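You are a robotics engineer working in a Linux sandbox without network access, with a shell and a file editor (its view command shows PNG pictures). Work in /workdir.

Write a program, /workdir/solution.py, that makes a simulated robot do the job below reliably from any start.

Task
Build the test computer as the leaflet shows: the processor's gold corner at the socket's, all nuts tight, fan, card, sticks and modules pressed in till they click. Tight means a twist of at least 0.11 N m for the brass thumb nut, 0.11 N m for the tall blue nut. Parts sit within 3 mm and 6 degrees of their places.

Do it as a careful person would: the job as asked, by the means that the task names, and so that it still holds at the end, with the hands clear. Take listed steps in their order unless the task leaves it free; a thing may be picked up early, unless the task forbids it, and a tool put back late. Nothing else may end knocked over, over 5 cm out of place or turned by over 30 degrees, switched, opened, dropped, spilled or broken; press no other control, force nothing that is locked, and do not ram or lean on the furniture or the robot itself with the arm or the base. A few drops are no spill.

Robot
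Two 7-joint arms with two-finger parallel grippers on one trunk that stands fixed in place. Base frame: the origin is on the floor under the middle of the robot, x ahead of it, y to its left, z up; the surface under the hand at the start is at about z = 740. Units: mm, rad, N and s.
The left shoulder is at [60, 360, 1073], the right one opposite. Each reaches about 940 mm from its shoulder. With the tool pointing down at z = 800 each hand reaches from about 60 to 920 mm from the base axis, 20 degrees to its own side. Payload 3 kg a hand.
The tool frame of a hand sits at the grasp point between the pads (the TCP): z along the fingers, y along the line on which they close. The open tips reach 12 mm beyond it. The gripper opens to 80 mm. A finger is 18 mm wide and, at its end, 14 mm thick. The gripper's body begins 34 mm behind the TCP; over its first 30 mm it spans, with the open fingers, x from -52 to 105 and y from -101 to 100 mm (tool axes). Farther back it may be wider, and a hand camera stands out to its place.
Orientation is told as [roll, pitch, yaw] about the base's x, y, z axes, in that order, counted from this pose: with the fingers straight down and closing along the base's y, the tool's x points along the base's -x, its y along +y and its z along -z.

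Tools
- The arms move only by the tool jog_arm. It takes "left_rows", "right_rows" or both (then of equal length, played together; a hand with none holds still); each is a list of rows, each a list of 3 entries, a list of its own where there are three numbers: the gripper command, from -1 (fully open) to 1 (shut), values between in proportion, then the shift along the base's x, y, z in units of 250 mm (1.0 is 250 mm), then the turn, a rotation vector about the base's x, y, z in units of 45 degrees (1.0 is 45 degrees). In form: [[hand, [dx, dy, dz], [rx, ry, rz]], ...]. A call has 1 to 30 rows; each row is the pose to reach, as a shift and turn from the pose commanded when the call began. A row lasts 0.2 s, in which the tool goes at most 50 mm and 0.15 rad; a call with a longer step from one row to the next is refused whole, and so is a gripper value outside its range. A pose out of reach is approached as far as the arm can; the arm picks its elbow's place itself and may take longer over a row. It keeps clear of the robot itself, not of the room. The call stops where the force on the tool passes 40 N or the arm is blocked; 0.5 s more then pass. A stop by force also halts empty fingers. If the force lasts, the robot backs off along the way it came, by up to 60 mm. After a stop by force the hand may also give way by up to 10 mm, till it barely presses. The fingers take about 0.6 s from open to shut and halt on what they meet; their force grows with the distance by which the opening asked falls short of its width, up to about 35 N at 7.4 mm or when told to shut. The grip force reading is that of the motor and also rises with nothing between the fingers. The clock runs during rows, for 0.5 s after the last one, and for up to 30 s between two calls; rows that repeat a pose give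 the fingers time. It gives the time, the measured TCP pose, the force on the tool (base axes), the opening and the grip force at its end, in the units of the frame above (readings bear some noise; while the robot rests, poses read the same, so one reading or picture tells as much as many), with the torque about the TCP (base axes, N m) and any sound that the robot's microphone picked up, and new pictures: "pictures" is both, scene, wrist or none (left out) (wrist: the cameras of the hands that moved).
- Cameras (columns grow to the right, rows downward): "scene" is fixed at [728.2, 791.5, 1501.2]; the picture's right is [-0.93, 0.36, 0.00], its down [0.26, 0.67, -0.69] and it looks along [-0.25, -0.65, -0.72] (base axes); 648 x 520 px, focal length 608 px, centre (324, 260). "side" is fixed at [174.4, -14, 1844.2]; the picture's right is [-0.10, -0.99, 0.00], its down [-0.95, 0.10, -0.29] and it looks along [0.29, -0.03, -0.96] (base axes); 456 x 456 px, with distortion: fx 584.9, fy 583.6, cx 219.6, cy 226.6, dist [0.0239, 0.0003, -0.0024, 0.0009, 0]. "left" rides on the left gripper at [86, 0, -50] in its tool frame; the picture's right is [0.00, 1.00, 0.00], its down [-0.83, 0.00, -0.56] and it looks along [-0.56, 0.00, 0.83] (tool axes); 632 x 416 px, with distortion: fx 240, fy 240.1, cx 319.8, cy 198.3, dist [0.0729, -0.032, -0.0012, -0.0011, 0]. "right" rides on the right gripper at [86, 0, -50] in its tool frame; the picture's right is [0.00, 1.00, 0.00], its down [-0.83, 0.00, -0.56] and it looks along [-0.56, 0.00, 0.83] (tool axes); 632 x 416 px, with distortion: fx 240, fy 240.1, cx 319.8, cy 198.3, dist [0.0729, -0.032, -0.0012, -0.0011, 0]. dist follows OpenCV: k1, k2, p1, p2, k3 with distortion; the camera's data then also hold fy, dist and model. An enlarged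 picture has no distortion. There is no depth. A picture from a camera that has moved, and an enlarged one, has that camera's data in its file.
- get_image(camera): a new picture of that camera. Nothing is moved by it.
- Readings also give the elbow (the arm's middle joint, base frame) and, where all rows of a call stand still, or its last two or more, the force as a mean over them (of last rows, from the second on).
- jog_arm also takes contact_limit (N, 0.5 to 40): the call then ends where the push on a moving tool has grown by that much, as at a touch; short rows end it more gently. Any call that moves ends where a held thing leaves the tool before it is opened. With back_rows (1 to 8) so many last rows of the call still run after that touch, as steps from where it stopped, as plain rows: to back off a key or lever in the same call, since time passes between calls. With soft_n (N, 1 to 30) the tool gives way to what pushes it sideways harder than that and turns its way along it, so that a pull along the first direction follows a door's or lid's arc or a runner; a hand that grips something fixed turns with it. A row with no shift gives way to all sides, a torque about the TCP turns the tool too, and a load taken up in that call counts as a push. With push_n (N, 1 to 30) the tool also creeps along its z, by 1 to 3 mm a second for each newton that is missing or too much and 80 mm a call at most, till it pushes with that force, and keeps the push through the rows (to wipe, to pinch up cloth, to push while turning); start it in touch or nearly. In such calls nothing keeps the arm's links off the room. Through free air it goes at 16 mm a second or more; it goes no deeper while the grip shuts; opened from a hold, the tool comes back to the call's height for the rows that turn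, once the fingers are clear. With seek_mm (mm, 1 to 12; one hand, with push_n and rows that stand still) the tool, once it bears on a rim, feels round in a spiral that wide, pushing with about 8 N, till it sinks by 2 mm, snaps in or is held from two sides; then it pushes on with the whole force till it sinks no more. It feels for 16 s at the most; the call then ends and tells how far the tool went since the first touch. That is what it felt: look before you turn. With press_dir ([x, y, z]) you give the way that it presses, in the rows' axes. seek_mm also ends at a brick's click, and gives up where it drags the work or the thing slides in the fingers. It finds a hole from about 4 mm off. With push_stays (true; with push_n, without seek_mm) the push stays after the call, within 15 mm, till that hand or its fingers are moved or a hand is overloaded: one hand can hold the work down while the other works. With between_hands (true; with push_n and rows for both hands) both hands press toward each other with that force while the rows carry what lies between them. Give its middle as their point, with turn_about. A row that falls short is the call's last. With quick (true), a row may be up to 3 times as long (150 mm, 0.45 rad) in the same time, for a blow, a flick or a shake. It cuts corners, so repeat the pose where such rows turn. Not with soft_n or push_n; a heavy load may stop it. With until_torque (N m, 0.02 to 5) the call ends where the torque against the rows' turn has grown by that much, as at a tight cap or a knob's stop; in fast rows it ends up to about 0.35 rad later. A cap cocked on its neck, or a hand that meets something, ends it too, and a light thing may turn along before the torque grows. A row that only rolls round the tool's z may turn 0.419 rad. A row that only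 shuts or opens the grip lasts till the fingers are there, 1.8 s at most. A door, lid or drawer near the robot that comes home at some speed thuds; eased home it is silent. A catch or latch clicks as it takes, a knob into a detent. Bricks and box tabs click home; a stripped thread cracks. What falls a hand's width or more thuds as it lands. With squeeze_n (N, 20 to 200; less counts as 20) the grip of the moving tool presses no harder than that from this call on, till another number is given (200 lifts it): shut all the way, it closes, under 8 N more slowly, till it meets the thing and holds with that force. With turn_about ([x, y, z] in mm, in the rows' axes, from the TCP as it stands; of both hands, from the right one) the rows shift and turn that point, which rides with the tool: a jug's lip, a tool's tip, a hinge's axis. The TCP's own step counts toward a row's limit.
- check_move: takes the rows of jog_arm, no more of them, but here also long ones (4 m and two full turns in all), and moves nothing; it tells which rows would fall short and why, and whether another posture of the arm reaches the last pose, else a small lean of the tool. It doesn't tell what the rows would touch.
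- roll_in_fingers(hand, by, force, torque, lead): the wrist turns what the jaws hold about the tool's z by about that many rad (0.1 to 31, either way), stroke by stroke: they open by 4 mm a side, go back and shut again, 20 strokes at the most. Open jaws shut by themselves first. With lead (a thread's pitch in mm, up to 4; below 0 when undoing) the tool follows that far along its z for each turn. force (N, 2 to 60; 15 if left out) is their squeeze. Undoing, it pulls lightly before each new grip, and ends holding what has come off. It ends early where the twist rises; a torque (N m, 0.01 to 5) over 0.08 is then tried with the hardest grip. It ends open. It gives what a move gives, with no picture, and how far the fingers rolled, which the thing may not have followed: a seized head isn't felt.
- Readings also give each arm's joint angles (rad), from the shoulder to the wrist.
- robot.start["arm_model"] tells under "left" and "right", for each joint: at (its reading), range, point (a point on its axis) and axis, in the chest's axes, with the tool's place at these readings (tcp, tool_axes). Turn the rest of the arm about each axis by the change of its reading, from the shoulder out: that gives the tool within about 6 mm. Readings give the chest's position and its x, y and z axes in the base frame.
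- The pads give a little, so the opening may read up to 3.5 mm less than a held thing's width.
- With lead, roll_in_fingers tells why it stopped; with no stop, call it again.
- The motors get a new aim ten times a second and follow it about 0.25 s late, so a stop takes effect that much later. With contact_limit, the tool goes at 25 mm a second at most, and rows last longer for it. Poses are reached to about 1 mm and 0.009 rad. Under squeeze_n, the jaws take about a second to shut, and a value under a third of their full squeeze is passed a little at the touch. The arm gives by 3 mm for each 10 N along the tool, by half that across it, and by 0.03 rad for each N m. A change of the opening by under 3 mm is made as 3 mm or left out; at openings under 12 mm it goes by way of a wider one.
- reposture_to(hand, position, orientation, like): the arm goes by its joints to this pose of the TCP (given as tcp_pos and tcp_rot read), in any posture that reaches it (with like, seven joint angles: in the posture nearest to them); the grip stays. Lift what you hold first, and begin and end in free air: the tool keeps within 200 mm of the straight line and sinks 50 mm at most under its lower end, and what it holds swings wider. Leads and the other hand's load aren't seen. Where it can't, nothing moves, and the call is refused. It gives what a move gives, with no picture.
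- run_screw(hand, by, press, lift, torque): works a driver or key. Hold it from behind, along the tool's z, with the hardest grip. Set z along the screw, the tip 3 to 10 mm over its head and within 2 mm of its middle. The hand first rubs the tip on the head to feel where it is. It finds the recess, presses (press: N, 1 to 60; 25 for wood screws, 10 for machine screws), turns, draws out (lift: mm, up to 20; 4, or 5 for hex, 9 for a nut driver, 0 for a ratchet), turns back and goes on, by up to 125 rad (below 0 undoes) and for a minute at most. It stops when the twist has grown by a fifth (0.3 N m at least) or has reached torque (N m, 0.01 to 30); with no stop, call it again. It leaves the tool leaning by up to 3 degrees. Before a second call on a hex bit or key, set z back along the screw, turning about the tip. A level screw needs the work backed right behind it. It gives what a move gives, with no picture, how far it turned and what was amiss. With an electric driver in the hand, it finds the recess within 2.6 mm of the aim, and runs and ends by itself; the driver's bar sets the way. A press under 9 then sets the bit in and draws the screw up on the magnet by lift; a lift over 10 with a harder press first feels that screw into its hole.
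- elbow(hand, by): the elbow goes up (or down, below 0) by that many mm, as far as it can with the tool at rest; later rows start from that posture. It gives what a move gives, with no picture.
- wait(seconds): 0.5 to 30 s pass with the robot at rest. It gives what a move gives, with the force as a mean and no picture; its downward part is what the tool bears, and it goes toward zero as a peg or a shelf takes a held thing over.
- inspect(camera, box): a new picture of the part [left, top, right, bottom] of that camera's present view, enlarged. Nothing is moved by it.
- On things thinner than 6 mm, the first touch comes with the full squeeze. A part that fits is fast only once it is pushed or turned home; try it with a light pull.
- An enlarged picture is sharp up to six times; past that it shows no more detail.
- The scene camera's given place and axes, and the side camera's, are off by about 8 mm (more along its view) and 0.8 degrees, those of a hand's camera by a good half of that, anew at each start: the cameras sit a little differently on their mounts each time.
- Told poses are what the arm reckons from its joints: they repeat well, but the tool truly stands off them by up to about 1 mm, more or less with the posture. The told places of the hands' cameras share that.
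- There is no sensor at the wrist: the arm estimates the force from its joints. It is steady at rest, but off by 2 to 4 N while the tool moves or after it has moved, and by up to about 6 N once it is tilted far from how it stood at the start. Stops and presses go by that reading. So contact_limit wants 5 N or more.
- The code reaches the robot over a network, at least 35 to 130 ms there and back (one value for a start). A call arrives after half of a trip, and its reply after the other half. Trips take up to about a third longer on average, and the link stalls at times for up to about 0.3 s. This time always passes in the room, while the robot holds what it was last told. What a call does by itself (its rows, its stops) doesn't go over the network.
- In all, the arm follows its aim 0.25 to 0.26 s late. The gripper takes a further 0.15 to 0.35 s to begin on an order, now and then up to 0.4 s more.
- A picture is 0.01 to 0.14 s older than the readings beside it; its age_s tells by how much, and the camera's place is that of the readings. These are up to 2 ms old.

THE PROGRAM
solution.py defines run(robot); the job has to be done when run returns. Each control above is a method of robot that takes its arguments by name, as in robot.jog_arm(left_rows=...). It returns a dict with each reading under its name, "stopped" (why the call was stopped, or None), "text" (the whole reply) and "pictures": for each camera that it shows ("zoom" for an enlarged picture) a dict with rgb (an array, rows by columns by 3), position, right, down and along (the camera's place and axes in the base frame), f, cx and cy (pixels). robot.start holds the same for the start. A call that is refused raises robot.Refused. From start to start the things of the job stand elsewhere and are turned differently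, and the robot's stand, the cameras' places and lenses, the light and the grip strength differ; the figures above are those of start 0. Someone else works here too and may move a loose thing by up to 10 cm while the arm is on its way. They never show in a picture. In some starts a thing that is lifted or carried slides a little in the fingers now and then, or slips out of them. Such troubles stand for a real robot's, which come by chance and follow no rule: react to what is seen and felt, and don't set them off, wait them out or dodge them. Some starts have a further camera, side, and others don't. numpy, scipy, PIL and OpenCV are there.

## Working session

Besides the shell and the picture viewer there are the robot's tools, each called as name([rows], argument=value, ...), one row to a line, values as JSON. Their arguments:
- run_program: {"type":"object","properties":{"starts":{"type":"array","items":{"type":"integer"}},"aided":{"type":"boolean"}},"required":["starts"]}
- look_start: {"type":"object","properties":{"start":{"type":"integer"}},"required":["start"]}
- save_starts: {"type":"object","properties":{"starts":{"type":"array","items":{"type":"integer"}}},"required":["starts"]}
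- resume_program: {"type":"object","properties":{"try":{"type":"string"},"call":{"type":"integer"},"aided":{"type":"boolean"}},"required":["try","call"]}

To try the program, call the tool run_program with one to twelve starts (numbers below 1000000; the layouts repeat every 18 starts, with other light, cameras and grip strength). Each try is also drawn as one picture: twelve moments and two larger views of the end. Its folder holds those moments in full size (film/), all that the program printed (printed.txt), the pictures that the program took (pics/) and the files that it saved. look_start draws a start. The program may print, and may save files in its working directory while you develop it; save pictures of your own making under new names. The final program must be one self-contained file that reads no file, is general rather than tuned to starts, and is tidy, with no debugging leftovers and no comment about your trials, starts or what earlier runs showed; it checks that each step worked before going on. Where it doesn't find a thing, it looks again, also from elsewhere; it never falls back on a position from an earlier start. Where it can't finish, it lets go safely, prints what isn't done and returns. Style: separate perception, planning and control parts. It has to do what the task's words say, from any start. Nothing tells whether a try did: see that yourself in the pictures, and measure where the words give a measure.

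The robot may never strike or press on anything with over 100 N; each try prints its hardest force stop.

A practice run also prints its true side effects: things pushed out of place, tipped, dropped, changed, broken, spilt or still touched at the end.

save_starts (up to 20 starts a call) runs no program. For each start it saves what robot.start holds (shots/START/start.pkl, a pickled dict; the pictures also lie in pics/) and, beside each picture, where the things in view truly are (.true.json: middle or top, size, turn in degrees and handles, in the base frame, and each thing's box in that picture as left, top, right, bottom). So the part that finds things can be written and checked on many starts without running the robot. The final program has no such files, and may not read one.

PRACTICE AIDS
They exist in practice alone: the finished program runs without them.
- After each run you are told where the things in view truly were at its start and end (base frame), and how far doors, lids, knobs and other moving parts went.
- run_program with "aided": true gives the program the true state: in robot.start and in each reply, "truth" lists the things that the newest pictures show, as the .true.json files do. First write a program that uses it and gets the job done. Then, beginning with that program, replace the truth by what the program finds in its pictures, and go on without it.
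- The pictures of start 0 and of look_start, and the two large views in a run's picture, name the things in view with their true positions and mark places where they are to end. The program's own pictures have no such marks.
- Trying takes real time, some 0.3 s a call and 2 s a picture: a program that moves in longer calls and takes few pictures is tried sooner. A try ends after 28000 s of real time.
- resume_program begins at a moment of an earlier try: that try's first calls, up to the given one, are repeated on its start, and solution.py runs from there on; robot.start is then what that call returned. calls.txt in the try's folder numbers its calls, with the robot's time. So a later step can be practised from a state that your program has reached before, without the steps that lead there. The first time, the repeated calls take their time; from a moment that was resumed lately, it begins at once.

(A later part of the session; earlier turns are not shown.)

```bash
cd /workdir; cat src/36_scene.py src/40_arm.py src/42_clear.py
```

```text
# ---------------------------------------------------------------------------
# Perception: what is where
# ---------------------------------------------------------------------------

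class Thing:
    """One part. Once it is on the build it has a place, and once it is fast there it is done."""

    def __init__(self, kind, pose):
        self.kind, self.pose = kind, pose
        self.place, self.done = None, False

    @property
    def middle(self):
        return carry(self.pose, self.kind.middle)


def unblocked(view):
    """The pixels that the view's own hand and its load leave free."""
    return ~cover(view, [solid for solids, pose in view.blockers for solid in moved(solids, pose)], 2)


class Scene:
    """The bench with its fixtures, the parts on it and which of its spots have been seen."""

    def __init__(self, tray):
        self.tray = tray
        self.things = []
        self.lost_at = None
        self.supports = moved([*TRAY.solids, PEDESTAL, *BOARD_REST], tray)
        self.leaflet = LEAFLET.moved(tray)
        self.screens = moved([LEAFLET, *HOLDERS], tray)
        self.fixtures = self.supports + self.screens + moved([*WALLS, *NEXT_BENCH], tray)
        self.top = box(BENCH_X, BENCH_Y, (0, 40)).moved(tray)
        self.ground = box(BENCH_X + np.array([8, -8]), BENCH_Y + np.array([8, -8]), (0, 1)).moved(tray)
        spots = carry(tray, [(x, y, 8) for x in np.arange(BENCH_X[0] + 10, BENCH_X[1], 15)
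                             for y in np.arange(BENCH_Y[0] + 10, BENCH_Y[1], 15)])
        self.spots = spots[self.leaflet.distance(spots) > 10]
        self.seen = np.zeros(len(self.spots), bool)

    def of(self, kind):
        return [thing for thing in self.things if thing.kind is kind]

    def loose(self, kind=None):
        return [thing for thing in self.things if thing.place is None and kind in (None, thing.kind)]

    def at(self, place):
        return next((thing for thing in self.things if thing.place is place), None)

    @property
    def base(self):
        """The part that the others are put on: the frame, and later the mainboard."""
        return self.at(BOARD_PLACE) or self.at(FRAME_PLACE)

    def pose_of(self, place):
        return self.base.pose @ inverse(self.base.place.pose) @ place.pose

    def move_build(self, base_pose):
        change = base_pose @ inverse(self.base.pose)
        for thing in self.things:
            if thing.place is not None:
                thing.pose = change @ thing.pose

    def blockers(self, but=()):
        """What can hide something, as a View takes it."""
        return [(thing.kind.bodies, thing.pose) for thing in self.things if thing not in but] + [
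            (self.screens, np.eye(4))]

    def support(self, place, kind):
        """The height on which a part of this kind would rest at a place."""
        if kind in (BOARD, FRAME):
            return TABLE + 10 * (kind is BOARD)
        solids = self.supports + [BOARD.bodies[0].moved(board.pose) for board in self.of(BOARD) if board.place]
        return max([TABLE] + [solid.corners[:, 2].max() for solid in solids
                              if solid.distance(np.r_[place[:2], solid.middle[2]]) < 0])

    def unexplained(self, view, kind):
        """The pixels on the bench where no known part accounts for a colour of this kind."""
        known = [solid.moved(thing.pose) for thing in self.things for solid in thing.kind.solids
                 if any(tint == solid.tint or tint not in HUES for tint in kind.tints)]
        return (cover(view, [self.top]) & ~cover(view, [self.leaflet], 2)
                & ~cover(view, known, 1.5 * view.focal / (view.eye[2] - TABLE) + 1))

    def in_sight(self, view, thing):
        """The share of a part that the view should show."""
        points = carry(thing.pose, thing.kind.skin[::max(1, len(thing.kind.skin) // 60)])
        others = view.behind(self.blockers([thing]))
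        return np.mean(view.inside(view.project(points), 2) & ~others.hidden(points))

    def take_in(self, view, closer):
        """Forget the loose parts that a view no longer shows, and add those that it newly shows."""
        for thing in self.loose():
            if self.in_sight(view, thing) > 0.9 and colour_score(view, thing.kind, thing.pose) < 0.12:
                self.things.remove(thing)
        for kind in KINDS:
            self.add_found(view, closer, kind)
        self.seen |= self.shown(view, self.spots)

    def add_found(self, view, closer, kind):
        def usable(picture):
            return self.unexplained(picture, kind) & ~cover(picture, moved(*view.blockers[0]), 2)

        candidates = search(view, lambda points: closer(points).behind(self.blockers()), kind, usable, self.support,
                            cover(view, [self.ground]))
        while len(self.of(kind)) < kind.count:
            merit, pose = next(candidates, (None, None))
            if merit is None:
                break
            if merit > (THIN_FOUND if kind in TOPPLING else FOUND):
                self.things.append(Thing(kind, pose))
                self.things[-1].place = FRAME_PLACE if kind is FRAME else None

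    def shown(self, view, points):
        """Which points a view shows, near enough to make out a small part."""
        depth = (points - view.eye) @ view.camera[:3, 2]
        steep = (view.eye[2] - points[:, 2]) > 0.68 * np.linalg.norm(points - view.eye, axis=1)
        clear = view.inside(view.project(points), 12) & steep & (depth < view.focal / 0.55)
        clear[clear] = ~view.behind(self.blockers()).hidden(points[clear], 4)
        return clear


def find_tray(view, closer):
    """The parts tray's pose, which tells where the bench's fixtures are; None if it is not shown."""
    found = search(view, closer, TRAY, unblocked, lambda place, kind: TABLE)
    return next((pose for merit, pose in found if merit > FOUND), None)
# ---------------------------------------------------------------------------
# Planning: the arm's joints and the tool's way
# ---------------------------------------------------------------------------

WRIST = 207.0


class Arm:
    """One arm's kinematics, from the model that the robot gives."""

    def __init__(self, start, side):
        model = start['arm_model'][side]
        chest = np.array(start['chest position'], float)
        self.sign = 1 if side == 'left' else -1
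        self.rest = np.array(model['at'], float)
        self.limits = np.array(model['range'], float)
        self.points = np.array(model['point'], float) + chest
        self.axes = unit(model['axis'])
        self.tool = shift(*(model['tcp'] + chest))
        self.tool[:3, :3] = Rotation.from_matrix(np.array(model['tool_axes']).T).as_matrix()
        self.strains = {}

    def forward(self, joints):
        """The tool's pose, and each joint's point and axis."""
        turns = Rotation.from_rotvec(self.axes * (joints - self.rest)[:, None]).as_matrix()
        rotation, offset = np.eye(3), np.zeros(3)
        points, axes = np.empty((7, 3)), np.empty((7, 3))
        for k in range(7):
            points[k], axes[k] = rotation @ self.points[k] + offset, rotation @ self.axes[k]
            rotation = rotation @ turns[k]
            offset = points[k] - rotation @ self.points[k]
        pose = shift(*offset)
        pose[:3, :3] = rotation
        return pose @ self.tool, points, axes

    def spare(self, joints):
        return np.minimum(joints - self.limits[:, 0], self.limits[:, 1] - joints)

    def reach(self, joints, target, rounds=3, upright=0.0):
        """The nearest joints that put the tool at the target, kept off their limits.

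        upright draws the elbow upward, or else into line with a wrist that is nearly straight.
        """
        joints = np.array(joints, float)
        for _ in range(rounds):
            pose, points, axes = self.forward(joints)
            error = np.r_[(target[:3, 3] - pose[:3, 3]) / 400, np.radians(turn_between(pose, target))]
            rates = np.hstack([np.cross(axes, pose[:3, 3] - points) / 400, axes]).T
            wish, free = np.zeros(7), np.ones(7)
            wish[[2, 4]] = -upright * joints[[2, 4]] * (1, 2.5 * ramp(joints[5], 0.9, 0.4))
            for _ in range(2):
                used = rates * free
                step = wish * free + used.T @ np.linalg.solve(used @ used.T + 1e-4 * np.eye(6), error - used @ wish)
                stuck = self.spare(joints + step) < np.minimum(0.15, self.spare(joints))
                if not stuck.any():
                    break
                free[stuck] = 0
            joints += step / max(1.0, np.abs(step).max() / 0.4)
        return joints

    def wrist(self, pose):
        """The way from the shoulder to the wrist."""
        return pose[:3, 3] - WRIST * pose[:3, 2] - self.points[0]

    def twist(self, pose):
        """About how far a pose turns the last joint from the middle of its range."""
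        return wrap(heading(pose[:3, 1]) - 90 - heading(self.wrist(pose)) + 45 * self.sign)

    def yaw_and_lean(self, pose):
        """An orientation as a yaw within the wrist's range, then a lean as a rotation vector."""
        lean = aligning(-UP, pose[:3, 2])
        yaw = heading((inverse(lean) @ pose @ DOWNWARD)[:3, 0])
        middle = heading(self.wrist(pose)) - 45 * self.sign
        return middle + wrap(yaw - middle), turn_between(np.eye(4), lean)

    def levelled(self, pose):
        """The pose without its lean, and turned no further than the wrist has to spare."""
        twist = self.twist(pose)
        return tool_pose(pose[:3, 3], self.yaw_and_lean(pose)[0] - twist + np.clip(twist, -70, 70))

    def may_reach(self, pose):
        return length(self.wrist(pose)) < 800 and self.sign * pose[1, 3] > -260 and abs(self.twist(pose)) < 152

    def posture(self, pose):
        """The joints for a pose, come to from the tool pointing down with the elbow up."""
        yaw, lean = self.yaw_and_lean(pose)
        wrist = self.wrist(pose)
        bearing = heading(wrist)
        joints = np.array([-self.sign * np.radians(bearing), 0.3, 0, 1.8, 0, 1.0, self.sign * np.radians(yaw - bearing)])
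        for share in np.linspace(0, 1, 2 + int(length(lean) / 15))[length(lean) < 1:]:
            stage = shift(*self.points[0] + wrist) @ turn(*share * lean) @ turn(z=yaw) @ DOWNWARD @ shift(z=WRIST)
            joints = self.reach(joints, stage, rounds=4, upright=0.3)
        return self.reach(joints, pose, rounds=4)

    def strain(self, pose):
        """How awkward a pose is for the arm, from 0 up and infinite out of reach; and the elbow's y."""
        key = tuple(np.round(np.r_[pose[:3, 3] / 8, pose[:3, 1] * 20, pose[:3, 2] * 20]))
        if key not in self.strains:
            joints = self.posture(pose)
            tool, points, _ = self.forward(joints)
            spare = self.spare(joints).min()
            reached = length(tool[:3, 3] - pose[:3, 3]) < 1 and spare > 0.16 and joints[3] > 0.75
            cost = (12 * max(0.0, 0.45 - spare) + 8 * max(0.0, 1.2 - joints[3]) + 2 * abs(joints[2])
                    + 4 * max(0.0, 0.5 - abs(joints[5])) * (1 + abs(joints[4])))
            self.strains[key] = cost if reached else np.inf, points[3, 1]
        return self.strains[key]

    def follow(self, joints, stops):
        """The joints all along a move through some stops, as the arm's own control would take them."""
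        track = [np.array(joints, float)]
        for start, end in zip(stops, stops[1:]):
            for pose in self.way(start, end, 25, 6):
                track.append(self.reach(track[-1], pose, rounds=2))
        return np.array(track)

    def way(self, start, end, step=40.0, twist=7.0):
        """Poses from start to end, in a straight line and turning the way that the wrist can."""
        (yaw, lean), (last_yaw, last_lean) = self.yaw_and_lean(start), self.yaw_and_lean(end)
        travel = end[:3, 3] - start[:3, 3]
        swing = np.hypot(last_yaw - yaw, length(last_lean - lean))
        count = max(1, int(np.ceil(max(length(travel) / step, swing / twist))))
        return [shift(*(start[:3, 3] + share * travel)) @ turn(*(lean + share * (last_lean - lean)))
                @ turn(z=yaw + share * (last_yaw - yaw)) @ DOWNWARD for share in np.arange(1, count + 1) / count]


# ---------------------------------------------------------------------------
# Planning: room for the hand
# ---------------------------------------------------------------------------

# Sideways margins in mm, and what it costs to make do with each.
CROWDING = {11: 0.0, 7: 0.7, 4: 2.0, 2: 6.0, 1: 14.0}


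@functools.cache
def body_skin():
    points = np.vstack([solid.skin(2.0 if solid.corners[:, 2].max() > -45 else 5.0) for solid in HAND_BODY])
    return points[(points[:, 2] > -46) | (np.arange(len(points)) % 4 == 0)]


@functools.cache
def finger_skin(*widths):
    return np.vstack([solid.skin(2.0) for width in widths for solid in finger_solids(width)])


class Relief:
    """The height of whatever stands on the bench, as a map with cells of 1 mm."""

    def __init__(self, origin, heights, solids):
        self.origin, self.heights = origin, heights.copy()
        for solid in solids:
            self.add(solid)
        self.grown = [self.heights]

    def add(self, solid):
        low = np.clip(np.floor(solid.corners.min(0)[:2] - self.origin), 0, self.heights.shape).astype(int)
        high = np.clip(np.ceil(solid.corners.max(0)[:2] - self.origin) + 1, 0, self.heights.shape).astype(int)
        x, y = np.arange(low[0], high[0])[:, None] + self.origin[0], np.arange(low[1], high[1]) + self.origin[1]
        top, bottom = np.inf, -np.inf
        for normal, level in zip(solid.normals, solid.levels):
            plane = (level - normal[0] * x - normal[1] * y) / (normal[2] or 1e-9)
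            top, bottom = (np.minimum(top, plane), bottom) if normal[2] >= 0 else (top, np.maximum(bottom, plane))
        part = self.heights[low[0]:high[0], low[1]:high[1]]
        part[:] = np.where(top >= bottom, np.maximum(part, top), part)

    def cells(self, points):
        cells = np.clip(np.round(points[..., :2] - self.origin).astype(int), 0, np.array(self.heights.shape) - 1)
        return cells[..., 0], cells[..., 1]

    def headroom(self, points, margin):
        """How far the points could sink, if all that stands there were wider by the margin."""
        while len(self.grown) <= margin:
            shape = cv2.MORPH_RECT if len(self.grown) % 5 in (1, 3) else cv2.MORPH_CROSS
            self.grown.append(cv2.dilate(self.grown[-1], cv2.getStructuringElement(shape, (3, 3))))
        return float((points[:, 2] - self.grown[margin][self.cells(points)]).min())

    def sinking(self, tool, fingers, margin=1):
        """How far the hand could sink from a pose and still keep this margin."""
        room = self.headroom(carry(tool, fingers), margin) - 0.5
        if room < -20:
            return room
        return min(room, self.headroom(carry(tool, body_skin()), margin + 1) - 0.4 * margin - 0.8)

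    def crowding(self, tool, fingers):
        """What the lack of room about the hand costs; infinite where the hand would touch."""
        if self.sinking(tool, fingers) < 0:
            return np.inf
        return next(cost for margin, cost in CROWDING.items() if self.sinking(tool, fingers, margin) >= 0)
```

```bash
cd /workdir; cat src/44_plan.py
```

```text
# ---------------------------------------------------------------------------
# Planning: holds, transfers, routes and viewpoints
# ---------------------------------------------------------------------------

FINGER_PLAY = 8.0
MOST_LEAN = 52.0
LOOK_BACK = 65.0
EASY = 24.0
ELBOW_ROOM = 115.0

Stance = namedtuple('Stance', 'cost side tool part', defaults=(None, None, None))
Transfer = namedtuple('Transfer', 'cost thing hold pick put place', defaults=(None,) * 5)
Sweep = namedtuple('Sweep', 'cost side hold first last', defaults=(None,) * 4)
Passage = namedtuple('Passage', 'stops posture onward', defaults=(None, ()))
NO_STANCE, NO_TRANSFER = Stance(np.inf), Transfer(np.inf)


def cheapest(options, default):
    return min(options, key=lambda option: option.cost, default=default)


def lean_of(tools):
    return np.degrees(np.arccos(np.clip(-tools[..., 2, 2], -1, 1)))


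def lean_cost(tools):
    return np.where(lean_of(tools) <= MOST_LEAN, (lean_of(tools) / 15) ** 2, np.inf)[()]


class Hold:
    """A way to hold a part: tool is the tool's pose in the part's axes."""

    def __init__(self, kind, pinch, tool, cost):
        self.kind, self.pinch, self.tool, self.cost = kind, pinch, tool, cost
        self.opening = pinch.width + FINGER_PLAY
        self.fingers = finger_skin(pinch.width, self.opening)

    def fits(self):
        """Whether the hand keeps off the rest of the part."""
        skin = carry(inverse(self.tool), self.kind.skin)
        return (all(solid.distance(skin).min() > 4 for solid in HAND_BODY)
                and all(solid.distance(skin).min() > 1 for solid in finger_solids(self.opening)))


@functools.cache
def holds_of(kind):
    holds = []
    for rank, pinch in enumerate(kind.pinches):
        for sign, pitch, short in itertools.product((1, -1), range(-180, 180, 4), np.arange(0, pinch.slack + 0.1, 1.5)):
            across = turn(x=90 * sign) if pinch.axis[2] else turn(z=heading(sign * pinch.axis) - 90)
            tool = shift(*pinch.spot) @ across @ tool_pose((0, 0, 0), 0, pitch) @ shift(z=-short)
            holds.append(Hold(kind, pinch, tool, min(rank, 1) + 0.2 * short))
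    return holds, np.array([hold.tool for hold in holds]), np.array([hold.cost for hold in holds])


def holds_for(kind, *poses):
    """The holds that serve a part in all of these poses, with their costs, the best first."""
    holds, tools, costs = holds_of(kind)
    costs = costs + sum(lean_cost(pose @ tools) for pose in poses)
    return [(costs[index], holds[index]) for index in np.argsort(costs, kind='stable') if costs[index] < np.inf]


def alike(kind, pose):
    """The poses that a part could just as well be said to have."""
    return [pose @ turn(z=yaw) for yaw in kind.turns] if abs(pose[2, 2]) > 0.9 else [pose]


def lookout(tool):
    """From where the hand's camera has a good view of what the tool is to reach."""
    return shift(z=LOOK_BACK) @ tool


class Setting:
    """The bench without the parts to be moved, and with any places filled: where could a hand stand?"""

    def __init__(self, planner, without, filled):
        self.planner, self.scene, self.arms = planner, planner.scene, planner.arms
        parts = [(thing.kind, thing.pose) for thing in self.scene.things if thing not in without]
        parts += [(place.kind, self.scene.pose_of(place)) for place in filled]
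        solids = [solid.moved(pose) for kind, pose in parts for solid in kind.bodies]
        self.relief = Relief(planner.fixed.origin, planner.fixed.heights, solids)
        self.stances = {}

    def tool_cost(self, side, tool, fingers, limit=np.inf):
        """What speaks against a pose, its lean apart; not worked out beyond the limit."""
        arm = self.arms[side]
        if not arm.may_reach(tool):
            return np.inf
        cost = (arm.twist(tool) / 110) ** 2 + (max(0.0, -arm.sign * tool[1, 3] - 60) / 70) ** 2
        cost += self.planner.shunning(side, tool)
        for term in (lambda: self.relief.crowding(tool, fingers), lambda: self.planner.strain(side, tool)):
            cost = cost + term() if cost < limit else np.inf
        return cost

    def stance(self, side, hold, poses):
        """The best way for a hand to have this hold on a part in one of these poses."""
        key = side, hold, poses[0].tobytes()
        if key not in self.stances:
            arm, best = self.arms[side], NO_STANCE
            for pose in sorted(poses, key=lambda pose: abs(arm.twist(pose @ hold.tool))):
                tool = pose @ hold.tool
                cost = self.tool_cost(side, tool, hold.fingers, best.cost)
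                if cost < best.cost and self.planner.strain(side, lookout(tool)) < np.inf:
                    best = Stance(cost, side, tool, pose)
            self.stances[key] = best
        return self.stances[key]

    def transfer(self, thing, start, goal, place=None, limit=np.inf):
        """The best way to take a part at one pose and to let it go at another."""
        starts, goals = alike(thing.kind, start), alike(thing.kind, goal)
        best = Transfer(limit)
        for (cost, hold), side in itertools.product(holds_for(thing.kind, start, goal), self.arms):
            cost += 0.5 * (side != self.planner.busy_side)
            if cost < best.cost and hold.fits:
                put = self.stance(side, hold, goals)
                pick = self.stance(side, hold, starts) if cost + put.cost < best.cost else NO_STANCE
                if cost + pick.cost + put.cost < best.cost:
                    best = Transfer(cost + pick.cost + put.cost, thing, hold, pick, put, place)
        return best if best.thing else NO_TRANSFER

    def sides_for(self, kind, pose, *others, limit=np.inf):
        """The hands that could have a part in this pose, with a hold that would serve other poses too."""
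        poses, holds = alike(kind, pose), holds_for(kind, pose, *others)
        return [side for side in self.arms if any(
            hold.fits and cost + self.stance(side, hold, poses).cost < limit for cost, hold in holds if cost < limit)]

    def gaps(self):
        """For each cell, the distance to the nearest that is not known to be bare bench."""
        bare = np.zeros(self.relief.heights.shape, np.uint8)
        bare[self.relief.cells(self.scene.spots[self.scene.seen])] = 1
        bare = cv2.dilate(bare, np.ones((17, 17), np.uint8)) & (self.relief.heights < TABLE + 0.5)
        return cv2.distanceTransform(bare, cv2.DIST_L2, 5)

    def free_poses(self, thing, wish):
        """Poses on the bare bench that a part could take, the best first; wish gives a place's cost."""
        kind, spots = thing.kind, self.scene.spots[self.scene.seen]
        lying = [rest for rest in kind.rests if abs(rest[2, 2]) < 0.9]
        options, wishes = [], [wish(spot) for spot in spots]
        for rest in lying if kind in TOPPLING else kind.rests:
            change = 0 if rest[2, 2] > 0.9 else 1 + angle_between(rest[2, :3], thing.pose[2, :3]) / 10
            for yaw in range(0, 360 // len(kind.turns) if abs(rest[2, 2]) > 0.9 else 360, 30):
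                pose = turn(z=yaw) @ rest
                outline = carry(pose, kind.skin[::len(kind.skin) // 500 + 1])
                gaps = self.gaps[self.relief.cells(spots[:, None] + outline)].min(1)
                options += [(change + max(0.0, 60 - gap) / 8 + cost, shift(*spot[:2], TABLE) @ pose)
                            for spot, gap, cost in zip(spots, gaps, wishes) if gap > 6]
        chosen = {}
        for _, pose in sorted(options, key=lambda option: option[0]):
            near = chosen.setdefault(pose[:3, :3].tobytes(), [])
            if all(length(other - pose[:2, 3]) > 50 for other in near):
                near.append(pose[:2, 3])
                yield pose

    def detour(self, thing, goal, wish, later=None):
        """A transfer to a free spot from which the part can go on to its goal, if it has one.

        later is the setting in which it will go on, where that is not this one.
        """
        kind, later = thing.kind, later or self
        takers = self.sides_for(kind, thing.pose)
        givers = takers if goal is None else later.sides_for(kind, goal, thing.pose) or later.sides_for(kind, goal)

        def cost_of(spot):
            return wish(spot) + sum(min(max(0.0, length(spot[:2] - self.arms[side].points[0, :2]) - 620) / 15
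                                        for side in sides) for sides in (takers, givers))

        found = []
        for rank, pose in enumerate(itertools.islice(later.free_poses(thing, cost_of), 600 * bool(takers and givers))):
            limit = cheapest(found, NO_TRANSFER).cost - 0.03 * rank
            second = Transfer(0.0) if goal is None else later.transfer(thing, pose, goal, limit=limit)
            first = self.transfer(thing, thing.pose, pose, limit=limit - second.cost) if second.cost < limit else second
            if first.thing:
                found.append(first._replace(cost=first.cost + second.cost + 0.03 * rank))
            if found and 0.03 * rank > 0.1 * found[-1].cost:
                break
        return cheapest(found, NO_TRANSFER)

    def sweep(self, nut):
        """The widest turn that a hand can give a nut on its stud, in yaws of the tool."""
        seat, best = shift(*self.scene.pose_of(nut.place)[:3, 3] - UP), Sweep(np.inf)
        for (base, hold), (side, arm) in itertools.product(holds_for(nut.kind, seat), self.arms.items()):
            base += lean_of(hold.tool) / 2 + (side != self.planner.busy_side)
            if base + 5 < best.cost and hold.tool[1, 1] > 0.5 and lean_of(hold.tool) < 17:
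                yaws = heading(arm.wrist(seat @ hold.tool)) - 45 * arm.sign + np.arange(150, -151, -10)
                costs = [self.tool_cost(side, seat @ turn(z=yaw) @ hold.tool, hold.fingers) for yaw in yaws]
                for first, last in itertools.combinations(range(len(yaws)), 2):
                    span = yaws[first] - yaws[last]
                    cost = base + max(costs[first:last + 1]) + 900 / span
                    if 35 < span < 185 and cost < best.cost:
                        best = Sweep(cost, side, hold, yaws[first], yaws[last])
        return best

    def best_tool(self, options, fingers):
        """The best of some poses, each with a cost of its own, for either hand."""
        best = NO_STANCE
        for (cost, tool), side in itertools.product(sorted(options, key=lambda option: option[0]), self.arms):
            cost += 0.5 * (side != self.planner.busy_side)
            cost += self.tool_cost(side, tool, fingers, best.cost - cost)
            best = Stance(cost, side, tool) if cost < best.cost else best
        return best

    def crowning(self, thing):
        """How shut fingers can bear on a part in its place."""
        spot, yaw = thing.kind.crown
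        seat = self.scene.pose_of(thing.place)
        tools = [seat @ tool_pose(spot, yaw + half, pitch) @ shift(z=-FINGER_TIP)
                 for half in (0, 180) for pitch in range(-20, 21, 5)]
        return self.best_tool([(lean_cost(tool), tool) for tool in tools], finger_skin(0.0))

    def vantage(self, target, distance, yaw=0.0, pitch=22.0):
        """From where a hand's camera looks at a point, as nearly as may be with this yaw and pitch."""
        options = []
        for swing, tip in itertools.product(range(-180, 180, 30), (-30, -20, -10, 0, 10)):
            camera = tool_pose((0, 0, 0), yaw + swing, pitch + tip) @ CAMERA_MOUNT
            tool = tool_pose(target - distance * camera[:3, 2] - camera[:3, 3], yaw + swing, pitch + tip)
            options.append((abs(swing) / 12 + abs(tip) / 4, tool))
        return self.best_tool(options, finger_skin(OPEN))

    def route(self, side, start, end, points):
        """The stops of a move: up as far as the points on the tool need it, across and down."""
        routes = []
        for limit in (np.inf, self.scene.tray[0, 3] - 30):
            corners = [start, *[placed(pose, np.minimum(pose[:3, 3], (limit, np.inf, np.inf)))
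                                for pose in (start, end) if pose[0, 3] > limit], end]
            poses = [start] + [pose for leg in zip(corners, corners[1:]) for pose in self.arms[side].way(*leg, 15)]
            floor = TABLE + 70 * (length((end - start)[:2, 3]) > 120)
            level = max(pose[2, 3] + max(18 - self.relief.headroom(shape, 11), floor - shape[:, 2].min())
                        for pose in poses for shape in [carry(pose, points)])
            stops = [at_height(pose, max(level, pose[2, 3])) for pose in corners]
            stops = stops[:1] * 2 * int(level > start[2, 3]) + stops[1:] + [stops[-1], end] * int(level > end[2, 3])
            routes.append((level + 30 * len(corners), stops))
        return [start] + min(routes, key=lambda route: route[0])[1]

    def passage(self, side, joints, start, end, points, loaded):
        """A route. Where the arm would fare badly on it, or its posture has drifted, it leads to a
        roomy spot first, where the arm takes a fresh posture, and onward from there."""
        arm, rate = self.arms[side], functools.partial(self.planner.roughness, side)
        stops, posture = self.route(side, start, end, points), arm.posture(end)
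        roughness, ending = rate(joints, stops)
        drifted = abs(ending[2]) > abs(posture[2]) + (1.2 if loaded else 0.6)
        near = length((end - start)[:2, 3]) < 40 and length(turn_between(start, end)) < 15
        if near or (roughness < 1 and not drifted):
            return Passage(stops)
        hub = min(self.scene.tray[0, 3] - 30, 600), -30 + 130 * arm.sign, 1010
        inward = [self.route(side, start, placed(pose, hub), points) for pose in (arm.levelled(start), start)]
        inward = min(inward, key=lambda stops: max(0.9, rate(joints, stops)[0]))
        onward = [self.route(side, placed(pose, hub), end, points) for pose in (arm.levelled(end), end)]
        postures = [arm.posture(onward[0][0]), rate(posture, onward[1][::-1])[1]]
        rates = [max(0.9, rate(*option)[0]) for option in zip(postures, onward)]
        if max(rate(joints, inward)[0], min(rates)) > max(1.0, roughness):
            return Passage(stops)
        return Passage(inward, postures[np.argmin(rates)], onward[np.argmin(rates)])


class Planner:
    """Chooses the next transfer, and remembers the poses that did not work out."""

    def __init__(self, scene, arms):
        self.scene, self.arms = scene, arms
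        self.fixed = Relief(scene.tray[:2, 3] - (400, 340), np.full((740, 1400), TABLE, np.float32), scene.fixtures)
        self.busy_side = 'right'
        self.shunned = []

    def setting(self, *without, filled=()):
        return Setting(self, without, filled)

    def elbow_cost(self, elbow_y):
        room = elbow_y - self.scene.tray[1, 3] - BENCH_Y[0]
        return max(0.0, 170 - room) / 10 if room > ELBOW_ROOM else np.inf

    def strain(self, side, tool):
        cost, elbow_y = self.arms[side].strain(tool)
        return cost + self.elbow_cost(elbow_y)

    def roughness(self, side, joints, stops):
        """How badly the arm would fare on a move, where below 1 is well; and its joints at the end."""
        arm = self.arms[side]
        track = arm.follow(joints, stops)
        frames = [arm.forward(joints) for joints in track]
        spare = arm.spare(track).min(0)
        faults = [(0.45 - spare[[0, 1, 2, 4]].min()) / 0.1, (0.3 - spare.min()) / 0.12,
                  np.abs(np.diff(track, axis=0)).max() / 0.35, length((frames[-1][0] - stops[-1])[:3, 3]) / 3,
                  min(self.elbow_cost(min(frame[1][3, 1] for frame in frames)) / 4.5, 9.0)]
        return max(faults), track[-1]

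    def shunning(self, side, tool):
        return 6.0 * sum(side == other.side and length((tool - other.tool)[:3, 3]) < 15
                         and np.abs(tool - other.tool)[:3, :3].max() < 0.3 for other in self.shunned)

    def goal(self, place):
        """The pose in which a part may be let go at the latest."""
        return shift(z=place.inside - 2) @ self.scene.pose_of(place)

    def delivery(self, places):
        """The transfer of a loose part to one of these places, or else one that leads up to it."""
        place = max(places, key=lambda place: min(length(self.goal(place)[:3, 3] - arm.points[0])
                                                  for arm in self.arms.values()))
        goal = self.goal(place)
        settings = {thing: self.setting(thing) for thing in self.scene.loose(place.kind)}
        best = NO_TRANSFER
        for thing, setting in settings.items():
            best = cheapest([best, setting.transfer(thing, thing.pose, goal, place, best.cost)], best)
        if best.cost > 36:
            for thing, setting in settings.items():
                relay = setting.detour(thing, goal, lambda spot: (length(spot - thing.middle) + length(spot - goal[:3, 3])) / 200)
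                best = cheapest([best, relay._replace(cost=relay.cost + 14)], best)
        return best

    def forestalling(self):
        """A transfer that moves a part which the growing build would put out of reach."""
        for number, places in enumerate(STEPS):
            filled = [place for earlier in STEPS[:number] for place in earlier if not self.scene.at(place)]
            for thing in self.scene.loose(places[0].kind) if BOARD_PLACE in filled else ():
                later = self.setting(thing, *self.scene.of(BOARD), filled=filled)
                if not later.sides_for(thing.kind, thing.pose, limit=EASY):
                    now = self.setting(thing)
                    transfer = now.detour(thing, self.goal(places[0]), lambda spot: length(spot - thing.middle) / 200,
                                          self.setting(thing, filled=filled))
                    if transfer.thing and transfer.pick.cost < EASY / 2:
                        return transfer
        return NO_TRANSFER

    def clearing(self, thing):
        """A transfer that takes a neighbour out of the way to a part."""
        others = [other for other in self.scene.loose() if other is not thing
                  and length(other.middle - thing.middle) < 125 + other.kind.radius]
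        others.sort(key=lambda other: (not self.setting(thing, other).sides_for(thing.kind, thing.pose),
                                       length(other.middle - thing.middle) - other.kind.radius))
        transfers = (self.removal(other, thing.middle) for other in others
                     if other.kind not in TOPPLING or abs(other.pose[2, 2]) < 0.9)
        return next((transfer for transfer in transfers if transfer.thing), NO_TRANSFER)

    def removal(self, thing, avoided):
        """A transfer that takes a part well away from a point."""
        clear = 150 + thing.kind.radius
        return self.setting(thing).detour(
            thing, None, lambda spot: max(0.0, clear - length(spot - avoided)) / 12 + length(spot - thing.middle) / 200)
```

```bash
cd /workdir; cat src/50_hand.py src/52_eyes.py src/60_job.py
```

```text
# ---------------------------------------------------------------------------
# Control: one hand and its camera
# ---------------------------------------------------------------------------

class Link:
    """The connection to the robot, with its newest readings and a count of the clicks it has heard."""

    def __init__(self, robot):
        self.robot = robot
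        self.readings = dict(robot.start)
        self.clicks = 0

    def call(self, control, **arguments):
        try:
            reply = getattr(self.robot, control)(**arguments)
        except self.robot.Refused as refusal:
            raise Trouble(f'{control} was refused: {refusal}') from refusal
        self.readings.update(reply)
        self.clicks += any('heard' in line and ('snap' in line or 'click' in line) for line in reply['text'].split('\n'))
        return reply


class Hand:
    """Moves one hand, works its fingers and takes its pictures."""

    def __init__(self, link, side):
        self.link, self.side = link, side
        self.arm = Arm(link.robot.start, side)
        self.opening = OPEN
        self.aim = self.pose
        self.swaying = False
        self.mount = CAMERA_MOUNT
        self.balance = np.ones(3)
        self.lens = link.robot.start['pictures'].get(side) or link.call('get_image', camera=side)['pictures'][side]

    def reading(self, name):
        return np.array(self.link.readings[f'{self.side}_{name}'], float)

    @property
    def pose(self):
        pose = shift(*self.reading('tcp_pos'))
        pose[:3, :3] = Rotation.from_euler('xyz', self.reading('tcp_rot')).as_matrix()
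        return pose @ DOWNWARD

    @property
    def position(self):
        return self.reading('tcp_pos')

    @property
    def width(self):
        return float(self.reading('grip_width'))

    @property
    def joints(self):
        return self.reading('joint angles')

    def jog(self, poses, openings=None, trim=0.0, **options):
        """Pass through these poses in one call, and keep track of what the arm now aims at.

        trim is the share of the miss at the end that later moves make up for.
        """
        openings = openings or [self.opening] * len(poses)
        self.opening, self.swaying = openings[-1], True
        rows = [[float(1 - opening / 40), ((pose[:3, 3] - self.aim[:3, 3]) / 250).tolist(),
                 (turn_between(self.aim, pose) / 45).tolist()] for pose, opening in zip(poses, openings)]
        reply = self.link.call('jog_arm', **{f'{self.side}_rows': rows}, pictures='none', **options)
        wanted, miss = poses[-1], self.position - poses[-1][:3, 3]
        yielded = reply['stopped'] or {'push_n', 'soft_n'} & set(options)
        if yielded or length(miss) > 3:
            self.aim = self.pose
        else:
            self.aim = placed(turn(*trim * turn_between(wanted, self.pose)) @ wanted, wanted[:3, 3] + trim * miss)
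        return reply

    def go(self, *targets, step=40.0, **options):
        """Move straight from one target to the next; gives the last reply."""
        stops = [self.aim, *targets]
        poses = [pose for start, end in zip(stops, stops[1:]) for pose in self.arm.way(start, end, step)]
        while True:
            reply = self.jog(poses[:28], trim=0.25, **options)
            if reply['stopped'] or len(poses) <= 28:
                return reply
            poses = self.arm.way(self.aim, poses[28], step) + poses[29:]

    def take_posture(self, pose, joints):
        angles = Rotation.from_matrix((pose @ DOWNWARD)[:3, :3]).as_euler('xyz')
        self.link.call('reposture_to', hand=self.side, position=pose[:3, 3].tolist(), orientation=angles.tolist(),
                       like=np.asarray(joints).tolist())
        self.aim, self.swaying = self.pose, True

    def set_fingers(self, opening, **options):
        self.opening = float(np.clip(opening, 0, OPEN))
        return self.jog([self.aim] * 3, **options)

    def settle(self):
        if self.swaying:
            self.link.call('wait', seconds=0.6)
            self.swaying = False

    def snap(self, points=None):
        """A picture enlarged about these points, or else the camera's whole view."""
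        self.settle()
        rows, columns = self.lens['rgb'].shape[:2]
        frame = np.array([0, 0, columns, rows])
        if points is not None:
            pixels = View(self.lens, self.pose @ self.mount).project(points)
            low, high = np.clip(pixels.min(0), 0, frame[2:]), np.clip(pixels.max(0), 0, frame[2:])
            half = frame[2:] / 2 * np.clip(((high - low) / frame[2:]).max(), 1 / 6, 1)
            middle = np.clip((low + high) / 2, half, frame[2:] - half)
            frame = np.r_[middle - half, middle + half]
        reply = self.link.call('inspect', camera=self.side, box=[int(round(value)) for value in frame])
        return reply['pictures']['zoom']

    def view(self, points=None, load=None):
        """A view in the base frame; load is what the hand holds, as solids and their pose in the tool."""
        self.settle()
        blockers = [(finger_solids(self.width) + HAND_BODY[:1], self.pose)]
        if load:
            blockers.append((load[0], self.pose @ load[1]))
        return View(self.snap(points), self.pose @ self.mount, self.balance, blockers)

    def calibrate(self):
        """Find where the camera sits on the hand, from pictures of the fingers."""
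        sights = []
        for opening, sides in ((14, (0,)), (OPEN, (-1, 1))):
            self.set_fingers(opening)
            self.settle()
            for side in sides:
                middle = np.array([0, side * (self.width / 2 + 10), -4])
                picture = self.snap(carry(self.pose, middle + [(0, -42, 0), (0, 42, 0)]))
                sights.append((View(picture, CAMERA_MOUNT), finger_seams(self.width)))
        self.mount, self.balance, score = fit_camera(sights)
        return score


# ---------------------------------------------------------------------------
# Control: looking and measuring
# ---------------------------------------------------------------------------

def find_again(hand, scene, thing):
    """Measure a loose part closely; False if it is not where it was."""
    kind = thing.kind
    view = hand.view(surroundings(kind, thing.pose, 14)).behind(scene.blockers([thing]))
    tilts = 3 * (kind is BOARD)
    merit, pose = judge(view, kind, thing.pose, loose_doubt(kind, thing.pose, 4, 4, tilts))
    merit, pose = judge(view, kind, pose, loose_doubt(kind, pose, 1, 1, tilts / 3))
    if merit > STILL_THERE:
        thing.pose = pose
    return merit > STILL_THERE


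def measure_build(hand, scene, place=None, load=None):
    """Measure where the build stands, most closely about a place; False if it is not about where it was."""
    base = scene.base
    solids, enough = base.kind.solids, BOARD_FITS if base.kind is BOARD else STILL_THERE

    def view_of(points):
        view = hand.view(points, load and (load.thing.kind.bodies, load.pose))
        return view.behind(scene.blockers([base, load and load.thing]))

    views = [view_of(surroundings(base.kind, base.pose, 10))]
    fits = [fit_shape([(views[0], solids)], base.pose, (reach, reach, 0, 0, 0, 1 + reach / 4), rounds=4)
            for reach in (4, 14, 35)]
    pose, score = max(fits, key=lambda fit: fit[1] - length((fit[0] - base.pose)[:2, 3]) / 300)
    if score < enough:
        return False
    scene.move_build(pose)
    if place is not None:
        views.append(view_of(carry(scene.pose_of(place), [(x, y, 0) for x in (-30, 30) for y in (-45, 45)])))
    scene.move_build(fit_shape([(view, solids) for view in views], pose, (1.5, 1.5, 0, 0, 0, 0.5), rounds=2)[0])
    return True


def find_build(hand, scene):
    """Look for the build all round where it was; False if it is not to be seen."""
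    base = scene.base
    view = hand.view()
    for x, y in sorted(itertools.product((0, -60, 60), (0, -60, 60, -110, 110)), key=length):
        pose, score = fit_shape([(view, base.kind.solids)], shift(x, y) @ base.pose, (35, 35, 0, 0, 0, 15), rounds=4)
        if score > BOARD_FITS:
            scene.move_build(pose)
            return True
    return False


def measure_seated(hand, scene, thing, highest):
    """The score of a part in its place and its pose there, up to so high above its seat."""
    kind, seat = thing.kind, scene.pose_of(thing.place)
    seat = min(alike(kind, seat), key=lambda pose: length(turn_between(pose, thing.pose)))
    points = np.vstack([surroundings(kind, shift(z=height) @ seat, 8) for height in (0, highest)])
    view = hand.view(points).behind(scene.blockers([thing]))

    def fit(pose, doubt):
        return refit([view], kind.against_board, pose, level_frame(kind, pose), doubt, most=350)

    fits = [fit(shift(z=height) @ seat, (0.3, 0.3, 3, 0, 0, 0)) for height in np.arange(0, highest + 1, 5)]
    pose, score = fit(max(fits, key=lambda fit: fit[1])[0], (1.5, 1.5, 0, 1.5, 1.5, 0 if kind.round else 3))
    return score, pose


class Load:
    """A part in a hand: pose is its pose in the tool's axes, kept up by looking at it."""

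    def __init__(self, hand, thing, hold, pose):
        self.hand, self.thing, self.hold, self.width = hand, thing, hold, hand.width
        self.origin = thing.pose
        self.pose = self.centred(inverse(hand.pose) @ pose)
        self.taken = self.pose
        self.first_sight, self.first_score = self.sight(self.pose, 2)

    def centred(self, pose):
        """The pose as the pads leave it: midway between them and square to them."""
        spot, axis = carry(pose, self.hold.pinch.spot), pose[:3, :3] @ self.hold.pinch.axis
        squaring = np.eye(4) if self.thing.kind is BOARD else aligning(axis, (0, np.sign(axis[1]), 0))
        return shift(spot[0], 0, spot[2]) @ squaring @ shift(*-spot) @ pose

    def sight(self, guess, doubt):
        """The pose that the camera sees, free to have slid and turned between the pads."""
        kind, tool = self.thing.kind, self.hand.pose
        view = self.hand.view(surroundings(kind, tool @ self.taken, 8))
        swivel = 0.5 * doubt * (kind is BOARD)
        pose, _ = refit([view], kind.against_board, tool @ guess, tool, (doubt, 0, doubt, swivel, 1.5 * doubt, swivel))
        pose, score = refit([view], kind.against_board, pose, tool, (1, 0.4, 1, 0.4, 1.5, 0.4), rounds=2)
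        return inverse(tool) @ pose, score

    @property
    def held(self):
        return self.hand.opening == 0 and self.hand.width > max(2.0, self.width - 4)

    def update(self):
        """Take account of any sliding since the part was taken; gives how far that changes its pose."""
        seen, score = self.sight(self.pose @ inverse(self.taken) @ self.first_sight, 5)
        slide = seen @ inverse(self.first_sight)
        before = self.pose
        if score > 0.6 * self.first_score:
            self.pose = self.centred(slide @ self.taken) if self.apart(slide @ self.taken, self.taken) > 1.2 else self.taken
        return self.apart(before, self.pose)

    def apart(self, first, second):
        corners = self.thing.kind.corners
        return np.linalg.norm(carry(first, corners) - carry(second, corners), axis=1).max()


# ---------------------------------------------------------------------------
# The job
# ---------------------------------------------------------------------------

# Where the cameras look when they search the bench, about the tray's middle.
SEARCH_TARGETS = [(-40, -60), (-40, 200), (-60, 430), (-60, 680), (130, 690)]
TRAY_OUTLOOKS = [tool_pose((540, -300, 1060), 0, 22), tool_pose((600, -220, 1080), 0, 15),
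                 tool_pose((500, -380, 1040), 30, 22)]
MOST_TROUBLES = 10


def get_ready(hands):
    """Calibrate both cameras and find the tray; gives the scene."""
    for hand in hands.values():
        for x in (560, 470, 520):
            hand.go(tool_pose((x, 300 * hand.arm.sign, 970), 0, 15))
            if hand.calibrate() > 0.35:
                break
    hand = hands['right']
    for outlook in TRAY_OUTLOOKS:
        hand.go(outlook)
        tray = find_tray(hand.view(), hand.view)
        if tray is not None:
            return Scene(tray)
    raise Trouble('the parts tray is not to be seen')


class Job:
    """Takes the leaflet's steps in their order."""

    def __init__(self, link, hands, scene):
        self.scene, self.hands = scene, hands
        self.handling = Handling(link, hands, scene)
        self.planner = self.handling.planner
        self.searches = 0

    def open_places(self, places):
        return [place for place in places if not (self.scene.at(place) and self.scene.at(place).done)]

    def build(self):
        self.search(lambda: False)
        if not self.scene.of(FRAME) and not self.search(lambda: self.scene.of(FRAME)):
            raise Trouble('the frame is not to be seen')
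        for places in STEPS:
            self.take_step(places)

    def take_step(self, places):
        troubles = moves = 0
        while self.open_places(places):
            try:
                moves += 1
                self.advance(self.open_places(places))
            except Trouble as trouble:
                troubles += 1
                print(f'Trouble: {trouble}.')
                if troubles >= MOST_TROUBLES:
                    raise
                self.recover(trouble)
            if moves > 40:
                raise Trouble(f'the {places[0].kind.name} does not get to its place')

    def advance(self, places):
        """Do the next thing that these places need."""
        seated = next(filter(None, map(self.scene.at, places)), None)
        if seated and seated.place.fixing == 'screw':
            self.handling.screw_home(seated)
        elif seated:
            self.handling.press_home(seated)
        else:
            self.handling.carry_out(self.next_transfer(places))

    def next_transfer(self, places):
        kind = places[0].kind
        if not self.scene.loose(kind):
            self.search_lost(kind)
        transfer = self.planner.forestalling() if kind is BOARD else NO_TRANSFER
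        transfer = transfer if transfer.thing else self.planner.delivery(places)
        for thing in self.scene.loose(kind):
            transfer = transfer if transfer.thing else self.planner.clearing(thing)
        for board in self.scene.loose(BOARD):
            if not self.scene.loose(kind):
                transfer = self.planner.removal(board, board.middle)
        if not transfer.thing:
            raise Trouble(f'no {kind.name} can be brought to its place')
        return transfer

    def search(self, enough):
        """Look the bench over, each time from other places, till enough is found."""
        yaw, offset, distance = [(0, 0, 350), (-60, 60, 290), (60, -60, 290), (0, 110, 250)][self.searches % 4]
        self.searches += 1
        targets = SEARCH_TARGETS[::-1 if self.planner.busy_side == 'left' else 1]
        for x, y in targets:
            if not enough():
                self.handling.look_around(self.handling.look_at(carry(self.scene.tray, (x, y + offset, 0)), distance, yaw=yaw))
        return bool(enough())

    def search_lost(self, kind):
        """Look where a part was last lost, else everywhere; a mainboard that may cover it comes first."""
        if self.scene.lost_at is not None:
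            spot, self.scene.lost_at = self.scene.lost_at, None
            self.handling.look_around(self.handling.look_at((*spot[:2], TABLE), 270))
        elif self.scene.loose(BOARD) and self.searches == 1:
            self.scene.lost_at = self.scene.loose(BOARD)[0].middle
            self.searches += 1
            return
        if not self.scene.loose(kind):
            self.search(lambda: self.scene.loose(kind))

    def recover(self, trouble):
        """Get the hand clear of the work, and find the build anew if it has moved."""
        hand = self.hands[self.planner.busy_side]
        if hand.position[2] < TABLE + 150:
            hand.go(shift(z=45) @ hand.aim, step=10, contact_limit=15)
        if isinstance(trouble, BuildMoved):
            find_build(self.handling.look_at(self.scene.base.middle, 330), self.scene)

    def finish(self):
        for hand in self.hands.values():
            self.handling.follow_route(hand, REST_POSES[hand.side])


def run(robot):
    link = Link(robot)
    hands = {side: Hand(link, side) for side in ('left', 'right')}
    undone = [place for places in STEPS for place in places]
    try:
        job = Job(link, hands, get_ready(hands))
        try:
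            job.build()
        finally:
            undone = job.open_places(undone)
            job.finish()
    except Trouble as trouble:
        print(f'Stopped: {trouble}.')
    print('Not done: ' + ', '.join(place.kind.name for place in undone) if undone else 'The computer is built.')
```

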